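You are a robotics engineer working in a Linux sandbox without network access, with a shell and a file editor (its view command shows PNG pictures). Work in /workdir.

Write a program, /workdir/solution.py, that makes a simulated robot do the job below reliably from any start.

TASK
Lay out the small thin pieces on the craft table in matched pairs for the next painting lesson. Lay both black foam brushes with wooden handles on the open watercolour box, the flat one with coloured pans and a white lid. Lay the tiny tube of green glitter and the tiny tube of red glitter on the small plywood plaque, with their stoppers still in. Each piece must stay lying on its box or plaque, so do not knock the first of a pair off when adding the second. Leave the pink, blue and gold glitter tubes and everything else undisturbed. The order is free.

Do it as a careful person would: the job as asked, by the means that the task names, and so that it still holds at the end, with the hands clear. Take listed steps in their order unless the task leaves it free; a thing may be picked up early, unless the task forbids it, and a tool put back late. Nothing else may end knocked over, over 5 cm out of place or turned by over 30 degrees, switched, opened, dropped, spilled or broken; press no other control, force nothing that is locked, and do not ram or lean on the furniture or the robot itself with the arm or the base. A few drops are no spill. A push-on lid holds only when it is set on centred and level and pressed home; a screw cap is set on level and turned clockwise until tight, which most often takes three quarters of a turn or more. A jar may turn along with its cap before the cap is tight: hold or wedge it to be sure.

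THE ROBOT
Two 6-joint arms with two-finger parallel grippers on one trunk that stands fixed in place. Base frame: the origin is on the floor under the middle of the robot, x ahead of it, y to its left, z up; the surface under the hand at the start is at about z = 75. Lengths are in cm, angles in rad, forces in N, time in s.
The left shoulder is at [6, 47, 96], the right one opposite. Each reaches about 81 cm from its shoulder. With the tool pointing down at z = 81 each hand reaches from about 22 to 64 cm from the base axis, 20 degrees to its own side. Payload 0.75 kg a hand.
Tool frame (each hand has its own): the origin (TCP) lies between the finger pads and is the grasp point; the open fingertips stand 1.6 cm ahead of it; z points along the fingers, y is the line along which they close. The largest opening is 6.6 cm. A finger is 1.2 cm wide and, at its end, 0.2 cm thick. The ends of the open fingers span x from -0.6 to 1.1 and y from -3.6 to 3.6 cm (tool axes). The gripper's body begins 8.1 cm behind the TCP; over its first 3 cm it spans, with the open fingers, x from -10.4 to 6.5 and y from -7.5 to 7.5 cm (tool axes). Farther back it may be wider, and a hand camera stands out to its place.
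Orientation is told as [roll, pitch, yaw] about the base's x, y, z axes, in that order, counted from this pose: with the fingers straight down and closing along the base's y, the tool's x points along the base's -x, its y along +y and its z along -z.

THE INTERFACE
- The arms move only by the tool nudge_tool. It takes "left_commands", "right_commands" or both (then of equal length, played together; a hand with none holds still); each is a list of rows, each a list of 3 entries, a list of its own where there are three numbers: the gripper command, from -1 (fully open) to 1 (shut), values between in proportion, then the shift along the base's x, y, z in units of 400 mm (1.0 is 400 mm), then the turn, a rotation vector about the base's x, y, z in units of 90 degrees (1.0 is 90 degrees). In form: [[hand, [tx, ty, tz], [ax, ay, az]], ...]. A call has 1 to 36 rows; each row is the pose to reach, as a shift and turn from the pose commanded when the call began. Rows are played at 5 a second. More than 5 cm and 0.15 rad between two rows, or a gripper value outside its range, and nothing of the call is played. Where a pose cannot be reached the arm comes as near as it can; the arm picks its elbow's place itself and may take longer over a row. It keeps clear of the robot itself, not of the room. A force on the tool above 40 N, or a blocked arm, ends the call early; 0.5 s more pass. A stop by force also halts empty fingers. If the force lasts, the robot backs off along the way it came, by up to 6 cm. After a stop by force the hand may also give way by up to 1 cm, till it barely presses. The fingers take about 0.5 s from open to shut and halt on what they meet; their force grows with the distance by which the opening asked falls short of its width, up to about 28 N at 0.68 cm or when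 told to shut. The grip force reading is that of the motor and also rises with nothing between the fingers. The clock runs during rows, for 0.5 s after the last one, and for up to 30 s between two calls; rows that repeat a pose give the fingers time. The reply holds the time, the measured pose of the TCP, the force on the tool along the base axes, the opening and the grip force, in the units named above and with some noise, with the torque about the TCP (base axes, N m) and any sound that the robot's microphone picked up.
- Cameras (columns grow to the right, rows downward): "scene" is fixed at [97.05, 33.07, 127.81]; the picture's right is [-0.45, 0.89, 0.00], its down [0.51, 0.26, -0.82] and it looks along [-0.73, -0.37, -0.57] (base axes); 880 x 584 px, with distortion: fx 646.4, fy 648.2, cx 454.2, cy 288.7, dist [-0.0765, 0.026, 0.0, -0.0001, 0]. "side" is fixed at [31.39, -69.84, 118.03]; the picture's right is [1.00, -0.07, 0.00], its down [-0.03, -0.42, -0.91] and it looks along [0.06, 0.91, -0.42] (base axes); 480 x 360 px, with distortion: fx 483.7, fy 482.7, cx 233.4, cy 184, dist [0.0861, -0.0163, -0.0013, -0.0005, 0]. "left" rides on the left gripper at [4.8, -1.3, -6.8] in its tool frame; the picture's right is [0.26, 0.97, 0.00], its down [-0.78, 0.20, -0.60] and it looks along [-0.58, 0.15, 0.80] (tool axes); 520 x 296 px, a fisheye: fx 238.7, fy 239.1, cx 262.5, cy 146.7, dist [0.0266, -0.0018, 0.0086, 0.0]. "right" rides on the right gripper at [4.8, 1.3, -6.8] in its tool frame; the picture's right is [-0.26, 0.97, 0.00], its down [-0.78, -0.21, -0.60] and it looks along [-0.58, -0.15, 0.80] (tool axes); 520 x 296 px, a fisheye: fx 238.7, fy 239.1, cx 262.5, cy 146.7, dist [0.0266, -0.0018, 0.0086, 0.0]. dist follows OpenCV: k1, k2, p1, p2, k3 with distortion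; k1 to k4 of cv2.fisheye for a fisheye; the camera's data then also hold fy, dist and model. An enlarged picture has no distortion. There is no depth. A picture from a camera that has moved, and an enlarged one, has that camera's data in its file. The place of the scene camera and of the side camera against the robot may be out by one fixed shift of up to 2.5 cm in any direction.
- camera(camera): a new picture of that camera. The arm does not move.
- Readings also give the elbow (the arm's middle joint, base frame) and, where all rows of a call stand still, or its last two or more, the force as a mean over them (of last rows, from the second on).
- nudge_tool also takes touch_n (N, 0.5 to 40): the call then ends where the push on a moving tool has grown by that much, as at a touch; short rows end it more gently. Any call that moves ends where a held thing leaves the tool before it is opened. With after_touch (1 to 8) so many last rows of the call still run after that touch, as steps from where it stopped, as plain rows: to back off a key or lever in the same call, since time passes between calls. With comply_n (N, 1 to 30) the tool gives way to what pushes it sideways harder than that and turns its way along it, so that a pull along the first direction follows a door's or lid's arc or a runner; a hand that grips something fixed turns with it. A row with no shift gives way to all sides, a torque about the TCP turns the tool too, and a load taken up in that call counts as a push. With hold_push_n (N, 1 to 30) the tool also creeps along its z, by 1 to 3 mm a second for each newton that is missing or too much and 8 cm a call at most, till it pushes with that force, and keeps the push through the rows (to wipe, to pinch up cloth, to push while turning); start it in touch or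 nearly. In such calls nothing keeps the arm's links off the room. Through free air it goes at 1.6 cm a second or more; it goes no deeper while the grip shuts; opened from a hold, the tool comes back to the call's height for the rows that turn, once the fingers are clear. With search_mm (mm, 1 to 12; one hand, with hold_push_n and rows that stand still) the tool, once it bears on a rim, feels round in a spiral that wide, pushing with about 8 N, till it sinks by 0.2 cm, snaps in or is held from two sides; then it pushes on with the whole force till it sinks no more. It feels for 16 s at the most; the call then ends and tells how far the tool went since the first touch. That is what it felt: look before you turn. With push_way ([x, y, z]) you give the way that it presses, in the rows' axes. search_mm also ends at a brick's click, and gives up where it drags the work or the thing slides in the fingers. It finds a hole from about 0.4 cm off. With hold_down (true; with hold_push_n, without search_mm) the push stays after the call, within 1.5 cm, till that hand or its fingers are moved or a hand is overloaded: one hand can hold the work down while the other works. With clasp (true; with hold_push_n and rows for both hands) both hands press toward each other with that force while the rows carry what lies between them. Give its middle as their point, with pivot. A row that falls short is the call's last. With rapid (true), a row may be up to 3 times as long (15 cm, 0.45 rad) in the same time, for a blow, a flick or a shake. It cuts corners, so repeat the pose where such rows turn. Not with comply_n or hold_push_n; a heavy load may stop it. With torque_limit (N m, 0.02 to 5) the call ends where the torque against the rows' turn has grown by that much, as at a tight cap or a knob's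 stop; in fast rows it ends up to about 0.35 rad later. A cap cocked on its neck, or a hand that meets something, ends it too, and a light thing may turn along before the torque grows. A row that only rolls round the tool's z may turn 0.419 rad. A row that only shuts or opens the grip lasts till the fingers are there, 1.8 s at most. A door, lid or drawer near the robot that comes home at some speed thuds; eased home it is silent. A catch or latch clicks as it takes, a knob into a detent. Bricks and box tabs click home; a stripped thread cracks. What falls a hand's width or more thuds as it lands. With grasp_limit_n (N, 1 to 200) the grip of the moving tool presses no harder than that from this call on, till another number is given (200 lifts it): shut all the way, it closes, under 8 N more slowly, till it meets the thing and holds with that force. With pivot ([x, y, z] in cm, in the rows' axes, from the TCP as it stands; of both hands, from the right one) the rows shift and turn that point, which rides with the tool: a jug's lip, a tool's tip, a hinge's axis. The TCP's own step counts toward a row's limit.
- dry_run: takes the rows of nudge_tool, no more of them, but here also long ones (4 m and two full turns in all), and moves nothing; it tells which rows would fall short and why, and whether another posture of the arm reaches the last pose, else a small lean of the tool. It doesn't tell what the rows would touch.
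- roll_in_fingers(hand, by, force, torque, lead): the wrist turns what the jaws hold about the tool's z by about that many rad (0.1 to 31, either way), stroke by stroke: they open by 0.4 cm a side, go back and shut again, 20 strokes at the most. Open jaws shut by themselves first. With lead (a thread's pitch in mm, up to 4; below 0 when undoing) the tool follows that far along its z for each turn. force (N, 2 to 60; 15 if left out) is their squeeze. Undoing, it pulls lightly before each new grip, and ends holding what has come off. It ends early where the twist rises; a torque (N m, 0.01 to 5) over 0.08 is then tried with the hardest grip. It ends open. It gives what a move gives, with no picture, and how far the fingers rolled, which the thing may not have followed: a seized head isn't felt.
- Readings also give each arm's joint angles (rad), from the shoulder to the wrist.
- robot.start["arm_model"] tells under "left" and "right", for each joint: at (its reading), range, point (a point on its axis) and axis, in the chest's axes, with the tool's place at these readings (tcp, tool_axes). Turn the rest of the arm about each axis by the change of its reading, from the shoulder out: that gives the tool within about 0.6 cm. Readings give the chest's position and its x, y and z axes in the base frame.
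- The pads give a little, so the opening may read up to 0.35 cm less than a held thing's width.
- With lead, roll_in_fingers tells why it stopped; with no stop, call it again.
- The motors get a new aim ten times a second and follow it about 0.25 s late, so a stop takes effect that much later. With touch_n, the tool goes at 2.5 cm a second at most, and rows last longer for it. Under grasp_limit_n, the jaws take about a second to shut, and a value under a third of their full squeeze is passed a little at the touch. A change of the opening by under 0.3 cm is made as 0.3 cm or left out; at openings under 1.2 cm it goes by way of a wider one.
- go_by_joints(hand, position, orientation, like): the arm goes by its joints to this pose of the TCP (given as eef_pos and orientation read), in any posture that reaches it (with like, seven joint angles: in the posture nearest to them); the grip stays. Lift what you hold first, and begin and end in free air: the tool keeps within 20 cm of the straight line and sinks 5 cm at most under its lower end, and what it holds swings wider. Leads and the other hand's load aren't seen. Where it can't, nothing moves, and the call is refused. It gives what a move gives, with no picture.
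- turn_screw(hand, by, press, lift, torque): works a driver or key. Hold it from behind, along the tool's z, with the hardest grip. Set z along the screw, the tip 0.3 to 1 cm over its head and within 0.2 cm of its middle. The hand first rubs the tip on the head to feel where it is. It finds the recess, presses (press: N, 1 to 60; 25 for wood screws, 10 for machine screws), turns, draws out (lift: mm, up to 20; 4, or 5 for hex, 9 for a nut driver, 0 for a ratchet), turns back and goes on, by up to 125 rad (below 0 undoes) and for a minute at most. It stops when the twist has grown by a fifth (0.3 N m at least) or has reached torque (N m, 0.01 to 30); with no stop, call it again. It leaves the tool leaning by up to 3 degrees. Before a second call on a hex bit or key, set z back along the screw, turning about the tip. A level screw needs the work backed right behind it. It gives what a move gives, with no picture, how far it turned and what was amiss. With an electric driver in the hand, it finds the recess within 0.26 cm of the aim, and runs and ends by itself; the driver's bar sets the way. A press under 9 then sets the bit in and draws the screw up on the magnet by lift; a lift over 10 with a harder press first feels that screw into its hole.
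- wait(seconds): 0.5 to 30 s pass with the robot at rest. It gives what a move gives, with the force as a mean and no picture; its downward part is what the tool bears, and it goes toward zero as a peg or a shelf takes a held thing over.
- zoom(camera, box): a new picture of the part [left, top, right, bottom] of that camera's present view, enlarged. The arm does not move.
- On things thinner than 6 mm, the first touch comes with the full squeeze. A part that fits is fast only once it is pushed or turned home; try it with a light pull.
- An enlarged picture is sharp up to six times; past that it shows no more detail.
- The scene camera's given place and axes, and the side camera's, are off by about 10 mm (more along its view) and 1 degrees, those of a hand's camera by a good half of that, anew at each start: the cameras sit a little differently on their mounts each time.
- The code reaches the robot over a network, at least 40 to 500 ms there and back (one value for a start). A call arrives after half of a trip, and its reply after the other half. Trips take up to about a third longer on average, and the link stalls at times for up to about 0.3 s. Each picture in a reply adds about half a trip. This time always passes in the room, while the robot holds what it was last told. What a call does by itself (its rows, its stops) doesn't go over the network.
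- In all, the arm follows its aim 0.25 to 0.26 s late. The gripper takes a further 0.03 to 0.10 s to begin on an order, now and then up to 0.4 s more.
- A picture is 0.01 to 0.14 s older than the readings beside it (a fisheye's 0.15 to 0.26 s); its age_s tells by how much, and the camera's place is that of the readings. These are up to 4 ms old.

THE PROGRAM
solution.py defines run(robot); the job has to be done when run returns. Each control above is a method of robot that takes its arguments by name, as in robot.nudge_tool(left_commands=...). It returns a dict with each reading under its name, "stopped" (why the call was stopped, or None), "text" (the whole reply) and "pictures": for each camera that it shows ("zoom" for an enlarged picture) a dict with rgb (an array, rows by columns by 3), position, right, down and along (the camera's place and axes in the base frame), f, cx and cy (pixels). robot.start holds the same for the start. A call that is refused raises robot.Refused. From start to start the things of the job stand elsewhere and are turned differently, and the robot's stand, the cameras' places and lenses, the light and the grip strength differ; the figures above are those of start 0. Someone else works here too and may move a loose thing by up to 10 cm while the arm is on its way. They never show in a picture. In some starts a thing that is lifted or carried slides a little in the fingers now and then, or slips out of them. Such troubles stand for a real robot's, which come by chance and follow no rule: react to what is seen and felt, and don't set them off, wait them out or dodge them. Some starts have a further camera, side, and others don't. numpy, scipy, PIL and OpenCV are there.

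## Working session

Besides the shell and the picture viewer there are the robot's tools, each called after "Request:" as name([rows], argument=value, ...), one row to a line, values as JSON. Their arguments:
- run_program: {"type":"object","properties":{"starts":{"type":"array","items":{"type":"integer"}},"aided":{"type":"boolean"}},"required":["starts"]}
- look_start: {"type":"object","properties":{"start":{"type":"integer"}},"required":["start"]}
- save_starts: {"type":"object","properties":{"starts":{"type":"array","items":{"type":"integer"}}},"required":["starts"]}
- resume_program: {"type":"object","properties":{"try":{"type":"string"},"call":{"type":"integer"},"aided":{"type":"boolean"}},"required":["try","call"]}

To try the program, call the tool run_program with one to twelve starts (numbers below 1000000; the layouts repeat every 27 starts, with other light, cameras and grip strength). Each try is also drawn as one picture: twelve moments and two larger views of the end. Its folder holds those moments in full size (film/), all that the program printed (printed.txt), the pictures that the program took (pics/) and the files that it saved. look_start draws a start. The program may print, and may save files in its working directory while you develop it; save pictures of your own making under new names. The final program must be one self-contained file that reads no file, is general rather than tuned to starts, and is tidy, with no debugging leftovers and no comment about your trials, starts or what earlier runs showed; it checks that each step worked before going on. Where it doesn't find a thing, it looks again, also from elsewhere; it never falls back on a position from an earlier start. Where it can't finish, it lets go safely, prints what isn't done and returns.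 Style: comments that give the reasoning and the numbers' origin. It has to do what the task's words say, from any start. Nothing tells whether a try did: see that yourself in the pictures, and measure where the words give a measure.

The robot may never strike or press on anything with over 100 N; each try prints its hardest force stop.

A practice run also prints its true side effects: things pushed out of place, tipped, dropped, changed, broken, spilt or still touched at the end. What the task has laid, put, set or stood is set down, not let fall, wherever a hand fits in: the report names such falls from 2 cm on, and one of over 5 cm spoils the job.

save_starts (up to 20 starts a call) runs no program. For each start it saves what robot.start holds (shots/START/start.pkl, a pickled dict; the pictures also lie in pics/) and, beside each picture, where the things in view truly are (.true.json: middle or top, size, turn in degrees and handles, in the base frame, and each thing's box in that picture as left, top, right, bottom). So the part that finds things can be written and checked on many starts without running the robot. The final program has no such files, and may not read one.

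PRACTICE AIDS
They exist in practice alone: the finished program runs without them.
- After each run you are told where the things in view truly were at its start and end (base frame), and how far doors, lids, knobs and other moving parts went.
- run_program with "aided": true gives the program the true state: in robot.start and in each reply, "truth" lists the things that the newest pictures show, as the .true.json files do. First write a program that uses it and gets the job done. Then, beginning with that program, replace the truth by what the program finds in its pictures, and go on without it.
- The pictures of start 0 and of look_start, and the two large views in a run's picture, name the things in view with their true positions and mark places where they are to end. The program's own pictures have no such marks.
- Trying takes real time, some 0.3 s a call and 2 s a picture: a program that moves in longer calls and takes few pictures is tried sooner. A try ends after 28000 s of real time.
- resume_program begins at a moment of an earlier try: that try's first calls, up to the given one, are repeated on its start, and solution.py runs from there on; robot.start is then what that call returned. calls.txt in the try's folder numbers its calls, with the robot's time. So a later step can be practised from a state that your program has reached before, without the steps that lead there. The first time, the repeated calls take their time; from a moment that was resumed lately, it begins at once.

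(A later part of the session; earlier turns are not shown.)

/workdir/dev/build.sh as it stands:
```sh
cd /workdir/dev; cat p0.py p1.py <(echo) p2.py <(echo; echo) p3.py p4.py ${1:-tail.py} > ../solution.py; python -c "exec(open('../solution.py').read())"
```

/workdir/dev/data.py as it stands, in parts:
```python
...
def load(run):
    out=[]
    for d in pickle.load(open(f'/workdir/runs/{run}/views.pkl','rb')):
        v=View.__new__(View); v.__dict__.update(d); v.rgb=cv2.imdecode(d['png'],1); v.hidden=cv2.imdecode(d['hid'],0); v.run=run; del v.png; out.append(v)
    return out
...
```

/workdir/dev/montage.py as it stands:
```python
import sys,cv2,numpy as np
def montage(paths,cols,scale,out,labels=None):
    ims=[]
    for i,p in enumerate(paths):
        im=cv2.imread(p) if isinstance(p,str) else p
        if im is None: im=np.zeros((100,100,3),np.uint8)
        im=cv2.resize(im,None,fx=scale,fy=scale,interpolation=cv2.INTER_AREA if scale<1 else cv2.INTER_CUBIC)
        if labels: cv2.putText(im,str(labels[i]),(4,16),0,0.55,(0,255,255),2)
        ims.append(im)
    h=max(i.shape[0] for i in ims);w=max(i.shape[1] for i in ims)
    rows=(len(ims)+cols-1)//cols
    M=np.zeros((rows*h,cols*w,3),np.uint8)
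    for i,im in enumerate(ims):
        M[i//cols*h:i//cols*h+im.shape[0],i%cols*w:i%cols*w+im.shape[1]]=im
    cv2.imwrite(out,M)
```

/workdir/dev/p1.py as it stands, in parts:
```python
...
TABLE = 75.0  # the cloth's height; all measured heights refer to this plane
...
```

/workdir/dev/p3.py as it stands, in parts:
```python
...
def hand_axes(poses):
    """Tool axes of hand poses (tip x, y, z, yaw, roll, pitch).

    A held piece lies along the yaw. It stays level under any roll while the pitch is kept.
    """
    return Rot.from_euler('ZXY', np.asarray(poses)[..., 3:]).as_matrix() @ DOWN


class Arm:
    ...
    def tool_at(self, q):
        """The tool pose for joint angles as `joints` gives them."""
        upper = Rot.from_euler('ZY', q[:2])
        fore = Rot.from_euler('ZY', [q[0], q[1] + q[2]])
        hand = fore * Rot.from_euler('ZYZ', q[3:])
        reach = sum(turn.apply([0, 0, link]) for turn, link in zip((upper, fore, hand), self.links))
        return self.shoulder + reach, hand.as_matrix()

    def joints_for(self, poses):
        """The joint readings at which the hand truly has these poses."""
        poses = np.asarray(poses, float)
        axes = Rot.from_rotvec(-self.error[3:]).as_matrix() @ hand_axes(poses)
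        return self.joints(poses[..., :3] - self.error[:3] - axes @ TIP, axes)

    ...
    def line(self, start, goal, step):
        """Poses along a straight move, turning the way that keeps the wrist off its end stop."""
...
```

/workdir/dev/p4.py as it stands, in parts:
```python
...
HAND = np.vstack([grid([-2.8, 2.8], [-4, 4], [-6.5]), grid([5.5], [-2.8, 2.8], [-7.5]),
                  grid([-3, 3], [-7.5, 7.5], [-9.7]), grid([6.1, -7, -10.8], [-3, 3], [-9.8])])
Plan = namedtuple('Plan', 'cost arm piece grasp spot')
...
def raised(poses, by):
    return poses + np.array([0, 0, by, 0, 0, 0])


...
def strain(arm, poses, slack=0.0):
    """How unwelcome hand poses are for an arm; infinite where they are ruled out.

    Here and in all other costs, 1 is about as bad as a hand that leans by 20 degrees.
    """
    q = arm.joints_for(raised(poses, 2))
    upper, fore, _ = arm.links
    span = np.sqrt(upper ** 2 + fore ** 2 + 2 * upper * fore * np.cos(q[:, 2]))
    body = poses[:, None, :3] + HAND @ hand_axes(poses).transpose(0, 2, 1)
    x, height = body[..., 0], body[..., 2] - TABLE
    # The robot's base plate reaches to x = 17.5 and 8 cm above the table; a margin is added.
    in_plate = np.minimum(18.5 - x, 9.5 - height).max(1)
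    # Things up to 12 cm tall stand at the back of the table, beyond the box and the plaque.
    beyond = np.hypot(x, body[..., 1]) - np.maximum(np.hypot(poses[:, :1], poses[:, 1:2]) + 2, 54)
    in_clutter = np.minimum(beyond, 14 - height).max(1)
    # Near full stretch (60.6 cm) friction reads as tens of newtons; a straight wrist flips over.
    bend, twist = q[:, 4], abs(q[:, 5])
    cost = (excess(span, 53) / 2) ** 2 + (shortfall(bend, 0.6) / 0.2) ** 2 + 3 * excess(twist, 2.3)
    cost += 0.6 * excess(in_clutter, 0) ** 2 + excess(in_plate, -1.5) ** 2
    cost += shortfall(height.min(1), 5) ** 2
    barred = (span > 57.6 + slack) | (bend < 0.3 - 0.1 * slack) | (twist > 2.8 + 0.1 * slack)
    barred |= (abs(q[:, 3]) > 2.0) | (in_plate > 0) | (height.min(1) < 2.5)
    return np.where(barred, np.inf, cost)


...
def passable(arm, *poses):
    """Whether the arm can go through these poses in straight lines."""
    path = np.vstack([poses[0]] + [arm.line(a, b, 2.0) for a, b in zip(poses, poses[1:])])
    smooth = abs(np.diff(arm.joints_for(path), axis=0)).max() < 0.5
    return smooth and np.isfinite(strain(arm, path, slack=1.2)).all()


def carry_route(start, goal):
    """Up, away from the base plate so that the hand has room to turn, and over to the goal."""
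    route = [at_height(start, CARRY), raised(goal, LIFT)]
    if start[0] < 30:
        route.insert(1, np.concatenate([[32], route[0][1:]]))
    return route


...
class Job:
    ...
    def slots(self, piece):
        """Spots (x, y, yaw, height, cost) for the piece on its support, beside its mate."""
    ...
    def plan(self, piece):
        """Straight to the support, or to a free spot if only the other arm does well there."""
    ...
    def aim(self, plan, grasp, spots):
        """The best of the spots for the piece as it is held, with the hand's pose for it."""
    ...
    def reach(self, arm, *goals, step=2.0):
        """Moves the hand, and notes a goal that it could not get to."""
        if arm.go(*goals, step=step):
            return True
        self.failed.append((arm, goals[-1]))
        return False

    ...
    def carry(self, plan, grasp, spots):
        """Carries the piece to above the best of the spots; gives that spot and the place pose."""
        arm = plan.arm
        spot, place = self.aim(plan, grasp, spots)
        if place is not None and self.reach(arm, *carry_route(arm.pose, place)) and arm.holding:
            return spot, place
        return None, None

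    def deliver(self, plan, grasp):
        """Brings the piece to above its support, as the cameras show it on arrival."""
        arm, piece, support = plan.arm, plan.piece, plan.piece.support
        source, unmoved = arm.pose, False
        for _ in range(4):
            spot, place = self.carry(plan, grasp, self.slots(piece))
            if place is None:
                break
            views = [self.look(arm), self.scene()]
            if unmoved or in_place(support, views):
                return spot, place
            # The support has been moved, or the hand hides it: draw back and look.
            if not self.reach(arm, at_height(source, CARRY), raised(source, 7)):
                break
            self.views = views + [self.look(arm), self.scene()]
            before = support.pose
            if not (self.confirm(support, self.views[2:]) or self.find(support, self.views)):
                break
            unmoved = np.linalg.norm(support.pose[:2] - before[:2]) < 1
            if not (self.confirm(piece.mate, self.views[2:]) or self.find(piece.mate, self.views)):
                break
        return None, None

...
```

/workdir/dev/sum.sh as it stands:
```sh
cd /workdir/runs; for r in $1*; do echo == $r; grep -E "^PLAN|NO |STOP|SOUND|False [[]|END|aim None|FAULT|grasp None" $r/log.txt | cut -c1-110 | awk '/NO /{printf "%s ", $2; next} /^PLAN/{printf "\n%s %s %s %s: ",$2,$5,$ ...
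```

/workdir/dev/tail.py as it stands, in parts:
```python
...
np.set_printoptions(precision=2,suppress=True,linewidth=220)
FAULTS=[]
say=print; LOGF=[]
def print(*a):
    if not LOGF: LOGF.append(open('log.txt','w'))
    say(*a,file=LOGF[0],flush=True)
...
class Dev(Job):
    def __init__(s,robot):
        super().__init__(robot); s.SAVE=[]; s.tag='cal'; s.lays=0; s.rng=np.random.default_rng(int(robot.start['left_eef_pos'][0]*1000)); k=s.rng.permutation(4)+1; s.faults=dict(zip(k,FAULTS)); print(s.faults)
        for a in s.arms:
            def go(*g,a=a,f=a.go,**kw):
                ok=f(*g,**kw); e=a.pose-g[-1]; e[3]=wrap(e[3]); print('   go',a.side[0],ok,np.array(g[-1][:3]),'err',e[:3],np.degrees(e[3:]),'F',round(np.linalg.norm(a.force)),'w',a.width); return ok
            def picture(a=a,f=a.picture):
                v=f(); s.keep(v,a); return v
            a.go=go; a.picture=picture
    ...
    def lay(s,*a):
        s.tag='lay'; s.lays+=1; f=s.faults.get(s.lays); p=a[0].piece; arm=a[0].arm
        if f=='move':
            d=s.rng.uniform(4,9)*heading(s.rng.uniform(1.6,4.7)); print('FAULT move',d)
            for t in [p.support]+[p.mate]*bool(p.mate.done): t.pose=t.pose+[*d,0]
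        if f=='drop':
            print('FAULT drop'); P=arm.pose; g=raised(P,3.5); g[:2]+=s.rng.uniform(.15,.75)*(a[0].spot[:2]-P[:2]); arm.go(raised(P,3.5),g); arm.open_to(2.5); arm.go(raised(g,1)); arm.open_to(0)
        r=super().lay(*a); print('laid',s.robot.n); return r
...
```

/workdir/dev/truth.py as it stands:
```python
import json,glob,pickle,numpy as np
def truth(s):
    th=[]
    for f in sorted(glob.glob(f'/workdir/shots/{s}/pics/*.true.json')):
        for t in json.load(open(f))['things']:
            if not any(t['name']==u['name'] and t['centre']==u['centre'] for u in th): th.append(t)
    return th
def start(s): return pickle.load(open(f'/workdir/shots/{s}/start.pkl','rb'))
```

Request:
run_program(starts=[156,158,159,161,160,146,147], aided=true)

```text
start 156: the program ran to its end; ended at 209 s after 121 calls; force stops 0; side effects: none; picture: runs/017_start156/film.png
truly, at the start (base frame, cm): foam brush middle [24.1, -0.1, 75.6], turned -97.0 degrees; paint box middle [47.0, -7.8, 75.8], turned 173.0 degrees; foam brush middle [31.3, 21.0, 75.6], turned 113.0 degrees; glitter tube middle [35.6, -20.1, 75.6], turned -170.0 degrees; plywood plaque middle [47.2, -30.4, 75.3], turned -86.0 degrees; glitter tube middle [34.7, -30.2, 75.6], turned 165.0 degrees; lemon yellow marker cap middle [63.0, -35.7, 83.8], turned -175.0 degrees; white marker cap middle [63.7, -33.1, 83.9], turned 165.0 degrees; grey marker cap middle [64.3, -38.6, 84.5], turned -116.0 degrees; cotton boll middle [59.8, -41.3, 79.1], turned 180.0 degrees; bunny tail middle [60.4, -42.7, 79.9], turned 180.0 degrees; small cotton boll middle [58.7, -44.1, 78.8], turned 180.0 degrees; statice sprig middle [59.1, -45.1, 79.3], turned 180.0 degrees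; stopper middle [34.3, -32.4, 75.7], turned 165.0 degrees; royal blue marker cap middle [66.5, -36.4, 85.8], turned 3.0 degrees; mint marker cap middle [65.6, -40.2, 84.2], turned -126.0 degrees
truly, at the end (base frame, cm): foam brush middle [47.4, -6.5, 77.1], turned 174.0 degrees; paint box middle [47.0, -7.8, 75.8], turned 173.0 degrees; foam brush middle [48.3, -3.1, 77.0], turned -7.0 degrees; glitter tube middle [46.5, -31.5, 76.2], turned 75.0 degrees; plywood plaque middle [47.2, -30.4, 75.3], turned -86.0 degrees; glitter tube middle [46.6, -28.6, 76.2], turned -101.0 degrees; stopper middle [44.2, -31.1, 76.3], turned 75.0 degrees; stopper middle [48.8, -28.8, 76.3], turned -101.0 degrees; pink paint jar lid middle [53.0, 35.0, 79.7], turned -90.0 degrees; white paint jar lid middle [53.0, 27.0, 79.7], turned -90.0 degrees; pink paint jar middle [53.0, 35.0, 77.5], turned -90.0 degrees; white paint jar middle [53.0, 27.0, 77.5], turned -90.0 degrees; water jar middle [53.5, 46.0, 79.0], turned -90.0 degrees; lemon yellow marker cap middle [63.0, -35.7, 83.8], turned -175.0 degrees; small cotton boll middle [58.7, -44.1, 78.8], turned 180.0 degrees; cotton boll middle [59.8, -41.3, 79.1], turned 180.0 degrees
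END [1, 1, 1, 1] [1, 1, 1, 1]

start 158: the program ran to its end; ended at 320 s after 176 calls; force stops 0; side effects: none; picture: runs/017_start158/film.png
truly, at the start (base frame, cm): foam brush middle [26.8, -4.1, 75.6], turned -86.0 degrees; paint box middle [46.6, 2.2, 75.8], turned 98.0 degrees; foam brush middle [27.3, 30.3, 75.6], turned 32.0 degrees; glitter tube middle [35.6, -10.1, 75.6], turned -170.0 degrees; plywood plaque middle [51.2, -22.1, 75.3], turned 29.0 degrees; glitter tube middle [34.7, -20.2, 75.6], turned 165.0 degrees; stopper middle [36.3, -12.3, 75.7], turned -170.0 degrees; stopper middle [34.3, -22.4, 75.7], turned 165.0 degrees; lemon yellow marker cap middle [63.0, -25.7, 83.8], turned -175.0 degrees; white marker cap middle [63.7, -23.1, 83.9], turned 165.0 degrees; grey marker cap middle [64.3, -28.6, 84.5], turned -116.0 degrees; pale pink marker cap middle [66.1, -21.4, 84.0], turned 7.0 degrees; royal blue marker cap middle [66.5, -26.4, 85.8], turned 3.0 degrees; cotton boll middle [59.8, -31.3, 79.1], turned 180.0 degrees; bunny tail middle [60.4, -32.7, 79.9], turned 180.0 degrees; small cotton boll middle [58.7, -34.1, 78.8], turned 180.0 degrees
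truly, at the end (base frame, cm): foam brush middle [51.5, 4.2, 77.1], turned -82.0 degrees; paint box middle [46.6, 2.2, 75.8], turned 98.0 degrees; foam brush middle [48.1, 2.3, 77.0], turned 98.0 degrees; glitter tube middle [49.4, -23.0, 76.2], turned 39.0 degrees; plywood plaque middle [51.2, -22.1, 75.3], turned 29.0 degrees; glitter tube middle [51.8, -21.2, 76.2], turned -142.0 degrees; white paint jar lid middle [53.0, 37.0, 79.7], turned -90.0 degrees; stopper middle [47.8, -21.4, 76.3], turned 39.0 degrees; white paint jar middle [53.0, 37.0, 77.5], turned -90.0 degrees; sponge middle [52.5, 24.0, 76.6]; pink paint jar lid middle [53.0, 45.0, 79.7], turned -90.0 degrees; stopper middle [53.3, -22.8, 76.3], turned -142.0 degrees; small cotton boll middle [58.7, -34.1, 78.8], turned 180.0 degrees; statice sprig middle [59.1, -35.1, 79.3], turned 180.0 degrees; pink paint jar middle [53.0, 45.0, 77.5], turned -90.0 degrees; bunny tail middle [60.4, -32.7, 79.9], turned 180.0 degrees
END [1, 1, 1, 1] [1, 1, 1, 1]

start 159: the program ran to its end; ended at 288 s after 154 calls; force stops 0; side effects: none; picture: runs/017_start159/film.png
truly, at the start (base frame, cm): foam brush middle [22.1, -6.1, 75.6], turned 93.0 degrees; paint box middle [44.0, 1.0, 75.8], turned -90.0 degrees; foam brush middle [31.8, 7.1, 75.6], turned -96.0 degrees; glitter tube middle [30.6, -15.1, 75.6], turned -170.0 degrees; plywood plaque middle [42.5, -14.8, 75.3], turned -177.0 degrees; glitter tube middle [29.7, -25.1, 75.6], turned 165.0 degrees; lemon yellow marker cap middle [58.0, -30.7, 83.8], turned -175.0 degrees; grey marker cap middle [59.3, -33.6, 84.5], turned -116.0 degrees; royal blue marker cap middle [61.5, -31.4, 85.8], turned 3.0 degrees; white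 marker cap middle [58.7, -28.1, 83.9], turned 165.0 degrees; lilac marker cap middle [61.9, -32.6, 85.8], turned 160.0 degrees; mint marker cap middle [60.6, -35.2, 84.2], turned -126.0 degrees; ivory marker cap middle [62.8, -30.3, 85.7], turned 30.0 degrees; bunny tail middle [55.4, -37.7, 79.9], turned -180.0 degrees; statice sprig middle [54.1, -40.1, 79.3], turned 180.0 degrees; pale pink marker cap middle [61.1, -26.4, 84.0], turned 7.0 degrees
truly, at the end (base frame, cm): foam brush middle [39.1, 1.3, 77.0], turned -91.0 degrees; paint box middle [44.0, 1.0, 75.8], turned -90.0 degrees; foam brush middle [42.5, 1.1, 77.0], turned 90.0 degrees; glitter tube middle [41.4, -15.1, 76.2], turned 3.0 degrees; plywood plaque middle [42.5, -14.8, 75.3], turned -177.0 degrees; glitter tube middle [44.7, -14.5, 76.2], turned 7.0 degrees; white paint jar lid middle [48.0, 32.0, 79.7], turned -90.0 degrees; pink paint jar lid middle [48.0, 40.0, 79.7], turned -90.0 degrees; white paint jar middle [48.0, 32.0, 77.5], turned -90.0 degrees; pink paint jar middle [48.0, 40.0, 77.5], turned -90.0 degrees; small cotton boll middle [53.7, -39.1, 78.8], turned 180.0 degrees; statice sprig middle [54.1, -40.1, 79.3], turned 180.0 degrees; cotton boll middle [54.8, -36.2, 79.1], turned -180.0 degrees; bunny tail middle [55.4, -37.7, 79.9], turned -180.0 degrees; lemon yellow marker cap middle [58.0, -30.7, 83.8], turned -175.0 degrees; stopper middle [44.7, -16.7, 76.3], turned 7.0 degrees
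END [1, 1, 1, 1] [1, 1, 1, 1]

start 161: the program ran to its end; ended at 236 s after 121 calls; force stops 0; side effects: none; picture: runs/017_start161/film.png
truly, at the start (base frame, cm): foam brush middle [27.5, 6.5, 75.6], turned 169.0 degrees; paint box middle [53.9, 10.6, 75.8], turned 178.0 degrees; foam brush middle [37.3, 21.4, 75.6], turned 39.0 degrees; glitter tube middle [35.6, -10.1, 75.6], turned -170.0 degrees; plywood plaque middle [52.8, -9.0, 75.3], turned 93.0 degrees; glitter tube middle [34.7, -20.1, 75.6], turned 165.0 degrees; sponge middle [52.5, 24.0, 76.6]; stopper middle [36.3, -12.3, 75.7], turned -170.0 degrees; stopper middle [34.3, -22.4, 75.7], turned 165.0 degrees; white paint jar lid middle [53.0, 37.0, 79.7], turned -90.0 degrees; white paint jar middle [53.0, 37.0, 77.5], turned -90.0 degrees; pink paint jar lid middle [53.0, 45.0, 79.7], turned -90.0 degrees; stopper middle [67.2, 15.5, 76.0], turned -57.0 degrees; glue jar lid middle [61.5, 39.0, 79.7], turned -90.0 degrees; pink paint jar middle [53.0, 45.0, 77.5], turned -90.0 degrees; sequin sachet middle [67.8, 18.7, 76.0], turned 177.0 degrees
truly, at the end (base frame, cm): foam brush middle [53.9, 12.0, 77.1], turned -2.0 degrees; paint box middle [53.9, 10.6, 75.8], turned 178.0 degrees; foam brush middle [53.9, 15.5, 77.0], turned 178.0 degrees; glitter tube middle [52.8, -10.9, 76.2], turned -94.0 degrees; plywood plaque middle [52.8, -9.0, 75.3], turned 93.0 degrees; glitter tube middle [52.8, -7.8, 76.2], turned -92.0 degrees; white paint jar lid middle [53.0, 37.0, 79.7], turned -90.0 degrees; white paint jar middle [53.0, 37.0, 77.5], turned -90.0 degrees; pink paint jar lid middle [53.0, 45.0, 79.7], turned -90.0 degrees; sponge middle [52.5,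 24.0, 76.6]; pink paint jar middle [53.0, 45.0, 77.5], turned -90.0 degrees; small cotton boll middle [58.7, -34.1, 78.8], turned 180.0 degrees; statice sprig middle [59.1, -35.1, 79.3], turned 180.0 degrees; bunny tail middle [60.4, -32.7, 79.9], turned -180.0 degrees; cotton boll middle [59.8, -31.2, 79.1], turned -180.0 degrees; seed head middle [60.6, -35.4, 79.4], turned 180.0 degrees
END [1, 1, 1, 1] [1, 1, 1, 1]

start 160: the program ran to its end; ended at 210 s after 113 calls; force stops 0; side effects: none; picture: runs/017_start160/film.png
truly, at the start (base frame, cm): foam brush middle [36.1, 2.8, 75.6], turned 21.0 degrees; paint box middle [57.3, 6.5, 75.8], turned 101.0 degrees; foam brush middle [31.7, 25.7, 75.6], turned 23.0 degrees; glitter tube middle [40.6, -10.1, 75.6], turned -170.0 degrees; plywood plaque middle [54.9, -23.2, 75.3], turned -168.0 degrees; glitter tube middle [39.7, -20.2, 75.6], turned 165.0 degrees; stopper middle [39.3, -22.4, 75.7], turned 165.0 degrees; stopper middle [41.3, -12.3, 75.7], turned -170.0 degrees; sponge middle [57.5, 24.0, 76.6]; lemon yellow marker cap middle [68.0, -25.7, 83.8], turned -175.0 degrees; white marker cap middle [68.7, -23.1, 83.9], turned 165.0 degrees; cotton boll middle [64.8, -31.3, 79.1], turned 180.0 degrees; small cotton boll middle [63.7, -34.1, 78.8], turned 180.0 degrees; statice sprig middle [64.1, -35.1, 79.3], turned 180.0 degrees; bunny tail middle [65.4, -32.7, 79.9], turned 180.0 degrees; grey marker cap middle [69.3, -28.6, 84.5], turned -116.0 degrees
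truly, at the end (base frame, cm): foam brush middle [59.1, 8.1, 77.0], turned -79.0 degrees; paint box middle [57.3, 6.5, 75.8], turned 101.0 degrees; foam brush middle [62.1, 8.9, 77.0], turned 102.0 degrees; glitter tube middle [54.0, -24.1, 76.2], turned 50.0 degrees; plywood plaque middle [54.9, -23.2, 75.3], turned -168.0 degrees; glitter tube middle [56.3, -21.9, 76.2], turned -129.0 degrees; white paint jar lid middle [58.0, 37.0, 79.7], turned -90.0 degrees; stopper middle [52.2, -22.8, 76.3], turned 50.0 degrees; white paint jar middle [58.0, 37.0, 77.5], turned -90.0 degrees; pink paint jar lid middle [58.0, 45.0, 79.7], turned -90.0 degrees; sponge middle [57.5, 24.0, 76.6]; pink paint jar middle [58.0, 45.0, 77.5], turned -90.0 degrees; stopper middle [58.2, -23.2, 76.3], turned -129.0 degrees; small cotton boll middle [63.7, -34.1, 78.8], turned 180.0 degrees; statice sprig middle [64.1, -35.1, 79.3], turned 180.0 degrees; cotton boll middle [64.8, -31.3, 79.1], turned 180.0 degrees
END [1, 1, 1, 1] [1, 1, 1, 1]

start 146: the program ran to its end; ended at 334 s after 144 calls; force stops 0; side effects: none; picture: runs/017_start146/film.png
truly, at the start (base frame, cm): foam brush middle [34.1, 4.1, 75.6], turned 171.0 degrees; paint box middle [55.4, 2.2, 75.8], turned -24.0 degrees; foam brush middle [33.3, 13.9, 75.6], turned 160.0 degrees; glitter tube middle [40.6, -15.1, 75.6], turned -170.0 degrees; plywood plaque middle [60.2, -24.7, 75.3], turned -102.0 degrees; glitter tube middle [39.7, -25.1, 75.6], turned 165.0 degrees; sponge middle [57.5, 19.0, 76.6]; stopper middle [41.3, -17.3, 75.7], turned -170.0 degrees; stopper middle [39.3, -27.4, 75.7], turned 165.0 degrees; white paint jar lid middle [58.0, 32.0, 79.7], turned -90.0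 degrees; white paint jar middle [58.0, 32.0, 77.5], turned -90.0 degrees; pink paint jar lid middle [58.0, 40.0, 79.7], turned -90.0 degrees; glue jar lid middle [66.5, 34.0, 79.7], turned -90.0 degrees; pink paint jar middle [58.0, 40.0, 77.5], turned -90.0 degrees; lemon yellow marker cap middle [68.0, -30.7, 83.8], turned -175.0 degrees; white marker cap middle [68.7, -28.1, 83.9], turned 165.0 degrees
truly, at the end (base frame, cm): foam brush middle [53.6, -1.8, 77.0], turned 156.0 degrees; paint box middle [55.4, 2.2, 75.8], turned -24.0 degrees; foam brush middle [53.4, 1.6, 77.1], turned -23.0 degrees; glitter tube middle [59.6, -25.4, 76.2], turned -108.0 degrees; plywood plaque middle [60.2, -24.7, 75.3], turned -102.0 degrees; glitter tube middle [60.7, -22.6, 76.2], turned 83.0 degrees; white paint jar lid middle [58.0, 32.0, 79.7], turned -90.0 degrees; pink paint jar lid middle [58.0, 40.0, 79.7], turned -90.0 degrees; white paint jar middle [58.0, 32.0, 77.5], turned -90.0 degrees; pink paint jar middle [58.0, 40.0, 77.5], turned -90.0 degrees; sponge middle [57.5, 19.0, 76.6]; stopper middle [61.8, -26.0, 76.3], turned -109.0 degrees; small cotton boll middle [63.7, -39.1, 78.8], turned 180.0 degrees; statice sprig middle [64.1, -40.1, 79.3], turned 180.0 degrees; cotton boll middle [64.8, -36.2, 79.1], turned -180.0 degrees; bunny tail middle [65.4, -37.7, 79.9], turned -180.0 degrees
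END [1, 1, 1, 1] [1, 1, 1, 1]

start 147: the program ran to its end; ended at 312 s after 144 calls; force stops 0; side effects: none; picture: runs/017_start147/film.png
truly, at the start (base frame, cm): foam brush middle [29.4, 11.6, 75.6], turned -73.0 degrees; paint box middle [54.2, -1.3, 75.8], turned 8.0 degrees; foam brush middle [45.4, 18.8, 75.6], turned -166.0 degrees; glitter tube middle [40.6, -15.1, 75.6], turned -170.0 degrees; plywood plaque middle [54.6, -25.3, 75.3], turned -82.0 degrees; glitter tube middle [39.7, -25.2, 75.6], turned 165.0 degrees; stopper middle [39.3, -27.4, 75.7], turned 165.0 degrees; stopper middle [41.2, -17.3, 75.7], turned -170.0 degrees; lemon yellow marker cap middle [68.0, -30.7, 83.8], turned -175.0 degrees; white marker cap middle [68.7, -28.1, 83.9], turned 165.0 degrees; cotton boll middle [64.8, -36.3, 79.1], turned 180.0 degrees; small cotton boll middle [63.7, -39.1, 78.8], turned 180.0 degrees; bunny tail middle [65.4, -37.7, 79.9], turned 180.0 degrees; statice sprig middle [64.1, -40.1, 79.3], turned 180.0 degrees; grey marker cap middle [69.3, -33.6, 84.5], turned -116.0 degrees; paper blossom middle [67.5, -35.9, 79.3], turned 180.0 degrees
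truly, at the end (base frame, cm): foam brush middle [54.2, -2.8, 77.1], turned -173.0 degrees; paint box middle [54.2, -1.4, 75.8], turned 8.0 degrees; foam brush middle [53.7, -6.5, 77.0], turned -173.0 degrees; glitter tube middle [53.6, -26.5, 76.2], turned -96.0 degrees; plywood plaque middle [54.6, -25.3, 75.3], turned -82.0 degrees; glitter tube middle [54.0, -23.4, 76.2], turned -100.0 degrees; stopper middle [51.4, -26.2, 76.2], turned -96.0 degrees; white paint jar lid middle [58.0, 32.0, 79.7], turned -90.0 degrees; pink paint jar lid middle [58.0, 40.0, 79.7], turned -90.0 degrees; white paint jar middle [58.0, 32.0, 77.5], turned -90.0 degrees; stopper middle [56.2, -23.6, 76.3], turned -100.0 degrees; pink paint jar middle [58.0, 40.0, 77.5], turned -90.0 degrees; sponge middle [57.5, 19.0, 76.6]; small cotton boll middle [63.7, -39.1, 78.8], turned 180.0 degrees; statice sprig middle [64.1, -40.1, 79.3], turned 180.0 degrees; cotton boll middle [64.8, -36.3, 79.1], turned 180.0 degrees
END [1, 1, 1, 1] [1, 1, 1, 1]
```

```bash
cd /workdir/dev; python ev.py '017*'; bash sum.sh 017 | sed 's/<END.*//' | grep -v '^$' | tr '\n' ' ' | sed 's/== /\n/g'; echo; grep -vE "^   go|see .* OK" ../runs/017_start158/log.txt | cut -c1-150 | awk '/PLAN/{c++} c>=3' | head -70
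```

```text
017_start146 r fall 0.7 moved 0.0 in 2.4/0.7 st2.2 | r fall 0.7 moved 0.2 in 2.6/0.3 st2.3 | b fall 0.8 moved 0.2 in 2.3/1.8 | b fall 0.2 moved 0.1 in 5.3/0.3
017_start147 r fall 0.7 moved 0.4 in 1.8/-0.3 st2.2 | r fall 0.6 moved 0.2 in 2.6/0.5 st2.2 | b fall 0.3 moved 0.0 in 5.2/1.6 | b fall 0.1 moved 0.1 in -11.5/-17.8 | b fall 0.2 moved 0.1 in 1.7/0.6
017_start156 r fall 0.5 moved 0.1 in 2.2/0.0 st2.3 | r fall 0.5 moved 0.1 in 2.5/0.3 st2.2 | b fall 0.7 moved 0.3 in 1.9/1.1 | b fall 0.0 moved 0.1 in 5.4/1.6
017_start158 r fall 0.6 moved 0.0 in 2.5/0.8 st2.3 | r fall 0.6 moved 0.0 in 2.5/0.3 st2.2 | b fall 0.3 moved 0.2 in 5.2/1.6 | b fall 0.5 moved 0.2 in 1.6/0.6
017_start159 r fall 0.7 moved 0.1 in 2.3/0.6 st2.2 | r fall 0.3 moved 0.0 in 2.8/0.5 st2.3 | b fall 0.2 moved 0.0 in 5.2/1.8 | b fall 0.2 moved 0.1 in 1.8/1.6
017_start160 r fall 0.7 moved 0.0 in 2.0/0.4 st2.3 | r fall 0.6 moved 0.1 in 2.3/0.6 st2.2 | b fall 0.7 moved 0.2 in 1.5/0.4 | b fall 0.7 moved 0.1 in 4.6/0.6
017_start161 r fall 0.6 moved 0.0 in 2.9/0.7 st2.3 | r fall 0.6 moved 0.2 in 2.7/0.7 st2.3 | b fall 0.2 moved 0.0 in 1.8/1.7 | b fall 0.0 moved 0.1 in 5.3/1.8

017_start146 red right 3.1 :  green right 1.6 :  first left 9.7 : first <grasp None 2.79> first first  first right 9.2 :  second left 7.4 :  
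017_start147 green right 3.1 :  red right 1.9 :  first right 7.7 :  second left 12.2 RELAY:  second right 5.9 :  
017_start156 green right 3.7 :  red right 2.3 :  second left 5.1 :  first right 6.3 :  
017_start158 green right 3.6 :  red right 2.1 :  second left 5.4 : second <grasp None 2.8> second second  second left 5.3 : <grasp None 1.78>  second left 5.5 :  first left 6.5 : < aim None None> < aim None None> < aim None None>  first left 6.5 :  
017_start159 red right 0.2 :  green right 1.0 :  first left 1.0 :  second right 7.4 : < aim None None> < aim None None> < aim None None>  second right 8.0 : < aim None None> < aim None None> < aim None None>  second right 8.7 :  
017_start160 red right 4.5 :  green right 1.6 :  first left 14.6 :  second left 7.2 :  
017_start161 red right 3.7 :  green right 2.7 :  second left 2.3 :  first left 2.3 :  
PLAN second foam brush left 5.4 [0.   0.   0.28 0.3  0.36] [47.97  1.89  1.71 76.45  3.57]
   look 69 [404, 385] 0.02 [ 0.02 -0.12  0.3 ] [-0.63  3.4   0.43] piece in hand [-0.56  0.59  7.82] z 75.6 dyaw 1 tilt 1
   look 71 [390, 360] 0.01 [ 0.03 -0.1   0.29] [-0.56  3.37  0.65] piece in hand [ 0.17 -7.17  3.25] z 75.6 dyaw 5 tilt 1
     see second NO [0.01] [27.06 29.82  0.53] 
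grasp None 2.8
   look 74 [604, 567] 0.01 [ 0.01 -0.12  0.26] [-0.68  3.44  0.45] piece in hand [ 0.21 -7.05  8.95] z 75.6 dyaw 5 tilt 1
     see second NO [0.08 0.01] [27.06 29.82  0.53] 
   look 78 [708, 658] 0.02 [-0.07  0.02  0.02] [0.11 3.56 0.68] 
   look 80 [913, 851] 0.01 [ 0.18  0.63 -0.01] [1.62 2.97 0.52] 
   look 82 [767, 708] 0.02 [-0.05  0.26  0.01] [0.69 3.48 0.08] 
   look 85 [744, 697] 0.02 [-0.17 -0.42 -0.11] [-2.58 -2.36  4.82] 
   look 87 [998, 947] 0.01 [-0.01 -0.06 -0.25] [-1.28 -3.43  4.27] 
   look 89 [844, 782] 0.02 [-0.12 -0.16 -0.22] [-2.11 -3.02  3.46] 
     see second NO [0.1  0.08 0.05 0.01] [27.06 29.82  0.53] 
survey 90 161.8 [('waterc', array([46.39,  1.66,  1.71])), ('plaque', array([ 50.68, -22.48,   0.51])), ('red gl', array([ 50.97, -21.42,   8.57])), (
PLAN second foam brush left 5.3 [ 3.14  0.   -0.28  0.3   0.36] [47.79  3.18  1.71 76.45  4.13]
   look 93 [632, 589] 0.01 [-0.38 -0.03  0.32] [0.75 3.09 0.11] piece in hand [ 0.5  -0.2   7.85] z 75.6 dyaw 1 tilt 1
   look 95 [531, 498] 0.01 [-0.34 -0.03  0.32] [0.86 3.08 0.26] piece in hand [ 0.26 -0.21  3.07] z 75.6 dyaw 0 tilt 1
   look 97 [416, 394] 0.01 [-0.35 -0.04  0.34] [0.82 3.07 0.33] piece in hand [ 0.27 -0.12  0.99] z 75.6 dyaw 1 tilt 1
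   look 99 [213, 192] 0.01 [-0.33  0.    0.31] [0.77 3.1  0.41] piece in hand [ 0.42 -0.15 -0.48] z 75.6 dyaw 2 tilt 1
grasp None 1.78
   look 105 [732, 669] 0.01 [-0.41 -0.05  0.27] [0.7  3.1  0.13] piece in hand [ 0.55 -0.08  8.67] z 75.6 dyaw 2 tilt 1
survey 107 202.6 [('waterc', array([46.38,  1.66,  1.71])), ('plaque', array([ 50.68, -22.48,   0.51])), ('red gl', array([ 50.96, -21.42,   8.57])), 
PLAN second foam brush left 5.5 [0.   0.   0.42 0.3  0.3 ] [47.97  1.89  1.71 76.45  3.63]
   look 110 [719, 687] 0.02 [ 0.06 -0.17  0.41] [-0.92  3.38  0.12] piece in hand [-0.02  0.73  8.53] z 75.6 dyaw 1 tilt 1
   look 112 [725, 694] 0.01 [ 0.07 -0.11  0.39] [-0.73  3.35  0.34] piece in hand [-0.06  0.1   3.28] z 75.6 dyaw 0 tilt 1
   look 114 [718, 693] 0.01 [ 0.08 -0.11  0.4 ] [-0.74  3.38  0.39] piece in hand [-0.11  0.22  1.27] z 75.6 dyaw 1 tilt 1
   look 116 [627, 590] 0.01 [ 0.09 -0.1   0.4 ] [-0.7   3.39  0.46] piece in hand [-0.07  0.29 -0.35] z 75.6 dyaw 1 tilt 1
grasp [ 0.   -0.    0.43  0.3   0.33] 0.79
   aim [47.97  1.89  1.71 76.45  3.58] [47.98  2.06 77.    1.71 -0.11  0.43]
   look 119 [506, 479] 0.01 [-0.06  0.52 -0.42] [0.63 2.68 0.09] piece in hand [-0.19 -0.39 -0.29] z 80.5 dyaw -1 tilt 7
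   look 122 [597, 553] 0.01 [-0.03  0.5  -0.39] [0.58 2.65 0.06] piece in hand [-0.16 -0.4  -0.25] z 78.4 dyaw -0 tilt 7
   look 124 [489, 441] 0.01 [-0.04  0.52 -0.4 ] [0.59 2.64 0.07] piece in hand [-0.2  -0.39 -0.32] z 77.4 dyaw -0 tilt 7
   look 126 [503, 465] 0.01 [-0.05  0.5  -0.37] [0.61 2.66 0.06] piece in hand [-0.21 -0.37 -0.27] z 77.4 dyaw -0 tilt 7
   look 128 [524, 486] 0.01 [-0.03  0.51 -0.36] [0.57 2.64 0.05] piece in hand [-0.17 -0.35 -0.24] z 77.3 dyaw -1 tilt 7
laid 128
   look 133 [807, 763] 0.01 [-0.12  0.44 -0.42] [ 0.46  2.68 -0.04] piece in hand [-0.06 -0.41  7.71] z 77.0 dyaw 0 tilt 1
survey 135 250.0 [('waterc', array([46.36,  1.68,  1.71])), ('plaque', array([ 50.69, -22.48,   0.51])), ('red gl', array([ 50.98, -21.42,   8.56])), 
PLAN first foam brush left 6.5 [ 0.    0.   -0.28  0.3   0.36] [50.81  3.44  4.86 76.45  0.53]
   look 138 [427, 374] 0.02 [ 0.14  0.6  -0.23] [2.7  2.65 0.3 ] piece in hand [-0.07  0.36  8.1 ] z 75.6 dyaw 1 tilt 0
   look 140 [225, 192] 0.03 [ 0.18  0.6  -0.24] [2.79 2.77 0.36] piece in hand [0.2  0.37 3.1 ] z 75.6 dyaw -1 tilt 0
   look 142 [254, 230] 0.03 [ 0.17  0.65 -0.26] [2.77 2.69 0.39] piece in hand [0.52 0.32 1.11] z 75.6 dyaw -0 tilt 0
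   look 144 [119, 113] 0.04 [ 0.18  0.67 -0.25] [2.84 2.64 0.37] piece in hand [ 0.72  0.28 -0.5 ] z 75.6 dyaw -1 tilt 0
grasp [ 0.   -0.   -0.29  0.66  0.25] 0.82
   aim None None
   aim None None
   aim None None
laid 145
   look 150 [459, 383] 0.02 [ 0.15  0.62 -0.27] [2.6  2.73 0.16] piece in hand [1.15 0.5  8.31] z 75.6 dyaw 1 tilt 0
survey 152 279.9 [('waterc', array([46.36,  1.68,  1.71])), ('plaque', array([ 50.68, -22.48,   0.51])), ('red gl', array([ 50.97, -21.42,   8.56])), 
PLAN first foam brush left 6.5 [ 0.    0.   -0.28  0.3   0.36] [50.91  3.49  4.85 76.45  0.53]
   look 155 [440, 362] 0.02 [ 0.16  0.62 -0.27] [2.67 2.69 0.25] piece in hand [0.41 0.45 7.73] z 75.6 dyaw -0 tilt 0
   look 157 [342, 304] 0.02 [ 0.19  0.64 -0.28] [2.71 2.68 0.33] piece in hand [0.57 0.38 3.2 ] z 75.6 dyaw -0 tilt 0
   look 159 [265, 234] 0.02 [ 0.2   0.64 -0.27] [2.77 2.68 0.41] piece in hand [0.65 0.31 1.12] z 75.6 dyaw 0 tilt 0
   look 161 [111, 99] 0.04 [ 0.19  0.64 -0.26] [2.77 2.68 0.32] piece in hand [ 0.64  0.29 -0.51] z 75.6 dyaw -0 tilt 0
grasp [ 0.    0.   -0.28  0.5   0.31] 0.82
   aim [50.91  3.49  4.85 76.45  0.53] [51.09  2.93 77.3  -1.43  0.34 -0.28]
   look 164 [293, 263] 0.02 [ 0.03  0.42 -0.48] [1.92 3.25 0.9 ] piece in hand [ 0.93  0.55 -0.48] z 81.5 dyaw -0 tilt 19
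   look 167 [175, 156] 0.02 [ 0.1   0.46 -0.46] [1.96 3.09 1.07] piece in hand [ 0.98  0.46 -0.42] z 78.5 dyaw -0 tilt 20
   look 169 [136, 116] 0.03 [ 0.07  0.41 -0.48] [2.08 3.01 1.24] piece in hand [ 1.01  0.5  -0.42] z 77.6 dyaw 0 tilt 20
laid 169
   look 174 [587, 513] 0.01 [ 0.09  0.45 -0.51] [1.95 3.11 1.01] piece in hand [-0.59 -2.73  6.67] z 77.0 dyaw 0 tilt 1
survey 176 320.1 [('waterc', array([46.25,  1.67,  1.71])), ('plaque', array([ 50.69, -22.48,   0.51])), ('red gl', array([ 50.98, -21.42,   8.57])), 
Both brushes lie on the watercolour box and both tubes on the plaque.
END [('red glitter tube', True), ('green glitter tube', True), ('first foam brush', True), ('second foam brush', True)]
MEM 355
```

```bash
cd /workdir/dev; grep -B4 -A4 "grasp None 1.78" ../runs/017_start158/log.txt | cut -c1-170; sed -n 98,104p ../runs/017_start158/calls.txt; grep -B3 -A1 -E "^grasp \[" ../runs/017_start159/log.txt | tail -18 | cut -c1-150;  python - <<'E'
from data import *
V=load('017_start158')
ims=[v.rgb[...,::-1].copy() for v in V if v.n in(99,105)]
montage(ims,2,0.9,'/workdir/view/m.png',[99,105])
E
sed -n 1,30p plantest.py
```

```text
   look 97 [416, 394] 0.01 [-0.35 -0.04  0.34] [0.82 3.07 0.33] piece in hand [ 0.27 -0.12  0.99] z 75.6 dyaw 1 tilt 1
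     see second OK [0.59] [30.21 23.34  0.58] vs truth [-0.59 -0.56] -2
   go l True [30.38 23.45 75.26] err [ 0.03 -0.01  0.03] [ 0.13 -0.14 -0.05] F 13 w 2.8
   look 99 [213, 192] 0.01 [-0.33  0.    0.31] [0.77 3.1  0.41] piece in hand [ 0.42 -0.15 -0.48] z 75.6 dyaw 2 tilt 1
grasp None 1.78
   go l True [30.74 23.78 76.77] err [ 0.06 -0.02  0.1 ] [-0.23  0.01 -0.01] F 11 w 2.69
   go l True [32.48 24.95 84.  ] err [-0.04 -0.01  0.13] [0.03 0.17 0.29] F 11 w 2.69
   look 105 [732, 669] 0.01 [-0.41 -0.05  0.27] [0.7  3.1  0.13] piece in hand [ 0.55 -0.08  8.67] z 75.6 dyaw 2 tilt 1
   go l True [34. 32. 92.] err [-0.01  0.01  0.2 ] [0.   0.01 0.12] F 9 w 2.69
98 181.9 s nudge_tool
99 182.0 s zoom
100 188.1 s nudge_tool
101 189.6 s nudge_tool
102 190.9 s nudge_tool
103 192.9 s nudge_tool
104 195.0 s nudge_tool
--
     see second OK [0.72] [22.05 -6.19  1.63] vs truth [-0.05 -0.09] 1
   go r True [22.02 -5.91 75.54] err [-0.04  0.09  0.11] [0.29 0.01 0.07] F 8 w 2.78
   look 104 [334, 320] 0.01 [-0.26  0.48  0.1 ] [ 0.66 -0.71  1.2 ] piece in hand [ 0.27 -0.11  0.1 ] z 75.6 dyaw -1 tilt 0
grasp [0.   0.18 0.28 0.22 0.23] 0.8
   aim None None
--
     see second OK [0.67] [21.83 -6.32  1.63] vs truth [-0.07 -0.12] 0
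   go r True [21.8  -6.04 75.54] err [-0.14  0.01 -0.01] [-0.07 -0.04  0.06] F 12 w 2.75
   look 121 [325, 313] 0.01 [-0.26  0.5   0.11] [ 0.67 -0.76  1.24] piece in hand [ 0.23 -0.22 -0.04] z 75.6 dyaw -0 tilt 0
grasp [0.   0.17 0.28 0.32 0.22] 0.8
   aim None None
--
     see second OK [0.69] [21.71 -6.3   1.64] vs truth [-0.09 -0.  ] 1
   go r True [21.67 -6.02 75.47] err [0.01 0.06 0.01] [-0.02  0.15  0.32] F 15 w 2.75
   look 138 [352, 333] 0.01 [-0.27  0.48  0.13] [ 0.65 -0.81  1.17] piece in hand [ 0.36 -0.09 -0.09] z 75.6 dyaw -1 tilt 0
grasp [0.   0.18 0.14 0.34 0.29] 0.77
   aim [39.07  1.3  10.97 76.45  0.01] [39.1   1.01 76.94 -1.59  0.11  0.14]
import sys,time; sys.path.insert(0,'/workdir/dev')
exec(''.join(open(f'/workdir/dev/p{i}.py').read() for i in (1,2,3,4)))
from truth import *
np.set_printoptions(precision=1,suppress=True,linewidth=200)
class R: pass
class FakeView:
    def __init__(s,edge): s.tones=np.zeros((100,100,3),np.float32); s.tones[:,:int(edge)+1]=[-1,.3,.5]
    def project(s,p): return p[...,:2]+[0,50]
def mk(s):
    r=R(); r.start=start(s); j=Job(r); T=truth(s)
    j.arms[0].error[3:]=np.radians([-2.7,.5,3.3]); j.arms[1].error[3:]=np.radians([-2.4,0,3.2])
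    get=lambda n:sorted([t for t in T if t['name']==n],key=lambda t:t['centre'][1])
    P=lambda t,o=0:np.array([*t['centre'][:2],np.radians(t['yaw']+o)])
    j.supports[0].pose=P(get('paint box')[0]); j.supports[1].pose=P(get('plywood plaque')[0])
    for p,t in zip(j.pieces,get('glitter tube')[:2]): p.pose=P(t,90)
    for p,t in zip(j.pieces[2:],get('foam brush')): p.pose=P(t)
    j.edge=j.pieces[0].pose[0]-11.7; j.views=[FakeView(j.edge)]
    return j,T
def play(j,T):
    out=[]; caps=np.array([[*t['centre'][:2],t['foot_top_z'][1]] for t in T if 'marker' in t['name']]).reshape(-1,3)
    for _ in range(8):
        plan=j.next_plan()
        if plan is None: break
        spots=j.slots(plan.piece) if plan.spot[3]>TABLE else j.free_spots(plan.piece)
        pick=pick_pose(plan.piece,plan.piece.spot,plan.grasp); plan.arm.tcp,plan.arm.axes=plan.arm.tool_at(plan.arm.joints_for(pick))
        spot,pl=j.aim(plan,plan.grasp,spots)
        if pl is None: out.append('NOAIM'); break
        body=pl[:3]+HAND@hand_axes(pl).T
        cl=np.maximum(np.linalg.norm(body[:,None,:2]-caps[:,:2],axis=2),body[:,None,2]-caps[:,2]).min() if len(caps) else 99
        out.append(f"{plan.piece.name[0]}{plan.arm.side[0].upper()}{plan.cost:.0f}"+{75.0:' RELAY',75.4:' LID'}.get(round(spot[3],2),'')+(f' cl{cl:.1f}' if cl<4 else ''))
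```

View /workdir/view/m.png

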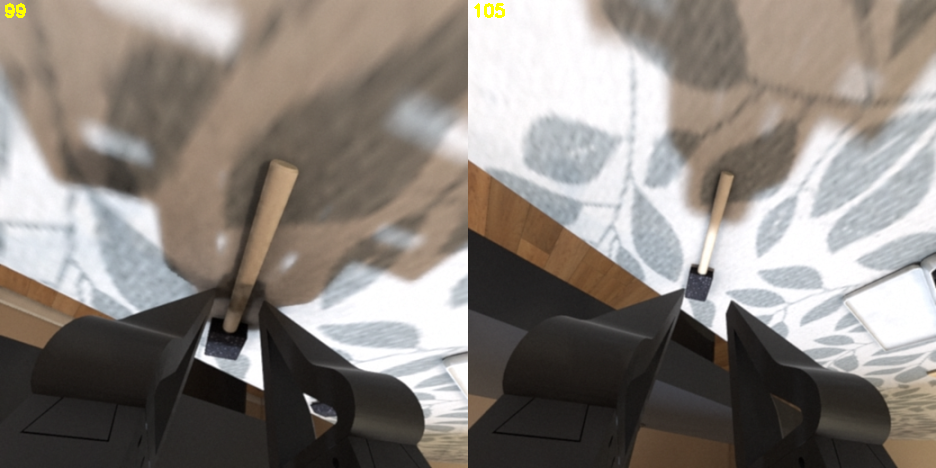

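```bash
cd /workdir/dev; cat > t18.py <<'E'
from data import *
from truth import *
class R: pass
for run,ns in (('017_start159',(104,121)),('017_start158',(144,))):
    V=load(run); r=R(); r.start=start(0); j=Job(r)
    for v in V:
        if v.n in ns:
            arm=j.arms[v.side=='right']; arm.error=v.error; P=v.hand[None]
            q=arm.joints_for(raised(P,2)); up,fo,_=arm.links; span=np.sqrt(up**2+fo**2+2*up*fo*np.cos(q[:,2]))
            body=P[:,None,:3]+HAND@hand_axes(P).transpose(0,2,1); x,h=body[...,0],body[...,2]-TABLE
            print(run,v.n,'span',span,'q',q,'plate',np.minimum(18.5-x,9.5-h).max(1),'h',h.min(),strain(arm,P,1.2))
E
python t18.py; python - <<'E'
def sub(f,a,b):
    s=open(f).read(); assert s.count(a)==1,(f,a,s.count(a)); open(f,'w').write(s.replace(a,b))
sub('/workdir/dev/p4.py','''    barred = (span > 57.6 + slack) | (bend < 0.3 - 0.1 * slack) | (twist > 2.8 + 0.1 * slack)
    barred |= (abs(q[:, 3]) > 2.0) | (in_plate > 0) | (height.min(1) < 2.5)
    return np.where(barred, np.inf, cost)
''','''    # By how much each limit is passed; the factors make centimetres and radians comparable.
    over = [span - 57.6, 10 * (0.3 - bend), 10 * (twist - 2.8), 10 * (abs(q[:, 3]) - 2.0),
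            2 * in_plate, 2 * (2.5 - height.min(1))]
    return np.where(np.max(over, 0) > slack, np.inf, cost)
''')
sub('/workdir/dev/p4.py','''    """Whether the arm can go through these poses in straight lines."""''','''    """Whether the arm can go through these poses in straight lines.

    The slack allows for a grip that comes out a little beside its plan.
    """''')
E
python t18.py
```

```text
017_start159 104 span [51.46] q [[ 1.18  0.99  1.11  0.04  1.39 -0.48]] plate [-0.18] h 5.335665210579691 [1.75]
017_start159 121 span [51.14] q [[ 1.18  0.98  1.13  0.04  1.37 -0.47]] plate [0.1] h 5.244892958225236 [inf]
017_start158 144 span [49.84] q [[-1.18  0.93  1.21 -0.1   0.67  0.39]] plate [-0.15] h 5.78260025051604 [1.83]
017_start159 104 span [51.46] q [[ 1.18  0.99  1.11  0.04  1.39 -0.48]] plate [-0.18] h 5.335665210579691 [1.75]
017_start159 121 span [51.14] q [[ 1.18  0.98  1.13  0.04  1.37 -0.47]] plate [0.1] h 5.244892958225236 [2.55]
017_start158 144 span [49.84] q [[-1.18  0.93  1.21 -0.1   0.67  0.39]] plate [-0.15] h 5.78260025051604 [1.83]
```

```bash
cd /workdir/dev; cat > t18.py <<'E'
from data import *
from truth import *
class R: pass
for run,n,g,spot in (('017_start159',104,[0.,0.18,0.28,0.22,0.23],[39.07,1.3,10.97,76.45,0]),('017_start159',121,[0.,0.17,0.28,0.32,0.22],[39.07,1.3,10.97,76.45,0]),('017_start158',144,[0,0,-.29,.66,.25],[50.81,3.44,4.86,76.45,0.53])):
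    V=load(run); r=R(); r.start=start(0); j=Job(r)
    v=[v for v in V if v.n==n][0]
    arm=j.arms[v.side=='right']; arm.error=v.error; piece=j.pieces[2]; g=np.array(g); spot=np.array(spot)
    for dx in (0,-.2,-.4,-.6):
        P=v.hand+[dx,0,0,0,0,0]; arm.tcp,arm.axes=arm.tool_at(arm.joints_for(P))
        print(run,n,dx,j.aim(Plan(0,arm,piece,g,spot),g,spot[None])[1])
E
python t18.py
```

```text
017_start159 104 0 [39.07  1.14 77.16 -1.6   0.    0.28]
017_start159 104 -0.2 [39.07  1.14 77.16 -1.6   0.    0.28]
017_start159 104 -0.4 [39.07  1.14 77.16 -1.6   0.    0.28]
017_start159 104 -0.6 [39.07  1.14 77.16 -1.6   0.    0.28]
017_start159 121 0 [39.06  1.04 77.16 -1.6   0.    0.28]
017_start159 121 -0.2 [39.06  1.04 77.16 -1.6   0.    0.28]
017_start159 121 -0.4 [39.06  1.04 77.16 -1.6   0.    0.28]
017_start159 121 -0.6 None
017_start158 144 0 [51.    2.73 77.36 -1.42  0.34 -0.29]
017_start158 144 -0.2 [51.    2.73 77.36 -1.42  0.34 -0.29]
017_start158 144 -0.4 [51.    2.73 77.36 -1.42  0.34 -0.29]
017_start158 144 -0.6 [51.    2.73 77.36 -1.42  0.34 -0.29]
```

```bash
cd /workdir/dev; python - <<'E'
def sub(f,a,b):
    s=open(f).read(); assert s.count(a)==1,(f,a,s.count(a)); open(f,'w').write(s.replace(a,b))
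sub('p4.py','''        if place is not None and self.reach(arm, *carry_route(arm.pose, place)) and arm.holding:
            return spot, place
''','''        if place is None:
            self.failed.append((arm, arm.pose))
        elif self.reach(arm, *carry_route(arm.pose, place)) and arm.holding:
            return spot, place
''')
sub('tail.py',"FAULTS=[]","FAULTS=['drop']*4")
sub('tail.py',"k=s.rng.permutation(4)+1;","k=[1,3,5,7];")
sub('tail.py',"g=raised(P,3.5); g[:2]+=s.rng.uniform(.15,.75)*(a[0].spot[:2]-P[:2]); arm.go(raised(P,3.5),g);","f=s.rng.uniform(.55,.95); pl=s.aim(a[0],a[1],s.slots(p))[1]; R=[P]+carry_route(P,pl); L=arm.line(R[-2],R[-1],.3); g=L[int(f*len(L))]; arm.go(*R[1:-1],g);")
E
bash build.sh
```

```text
(no output)
```

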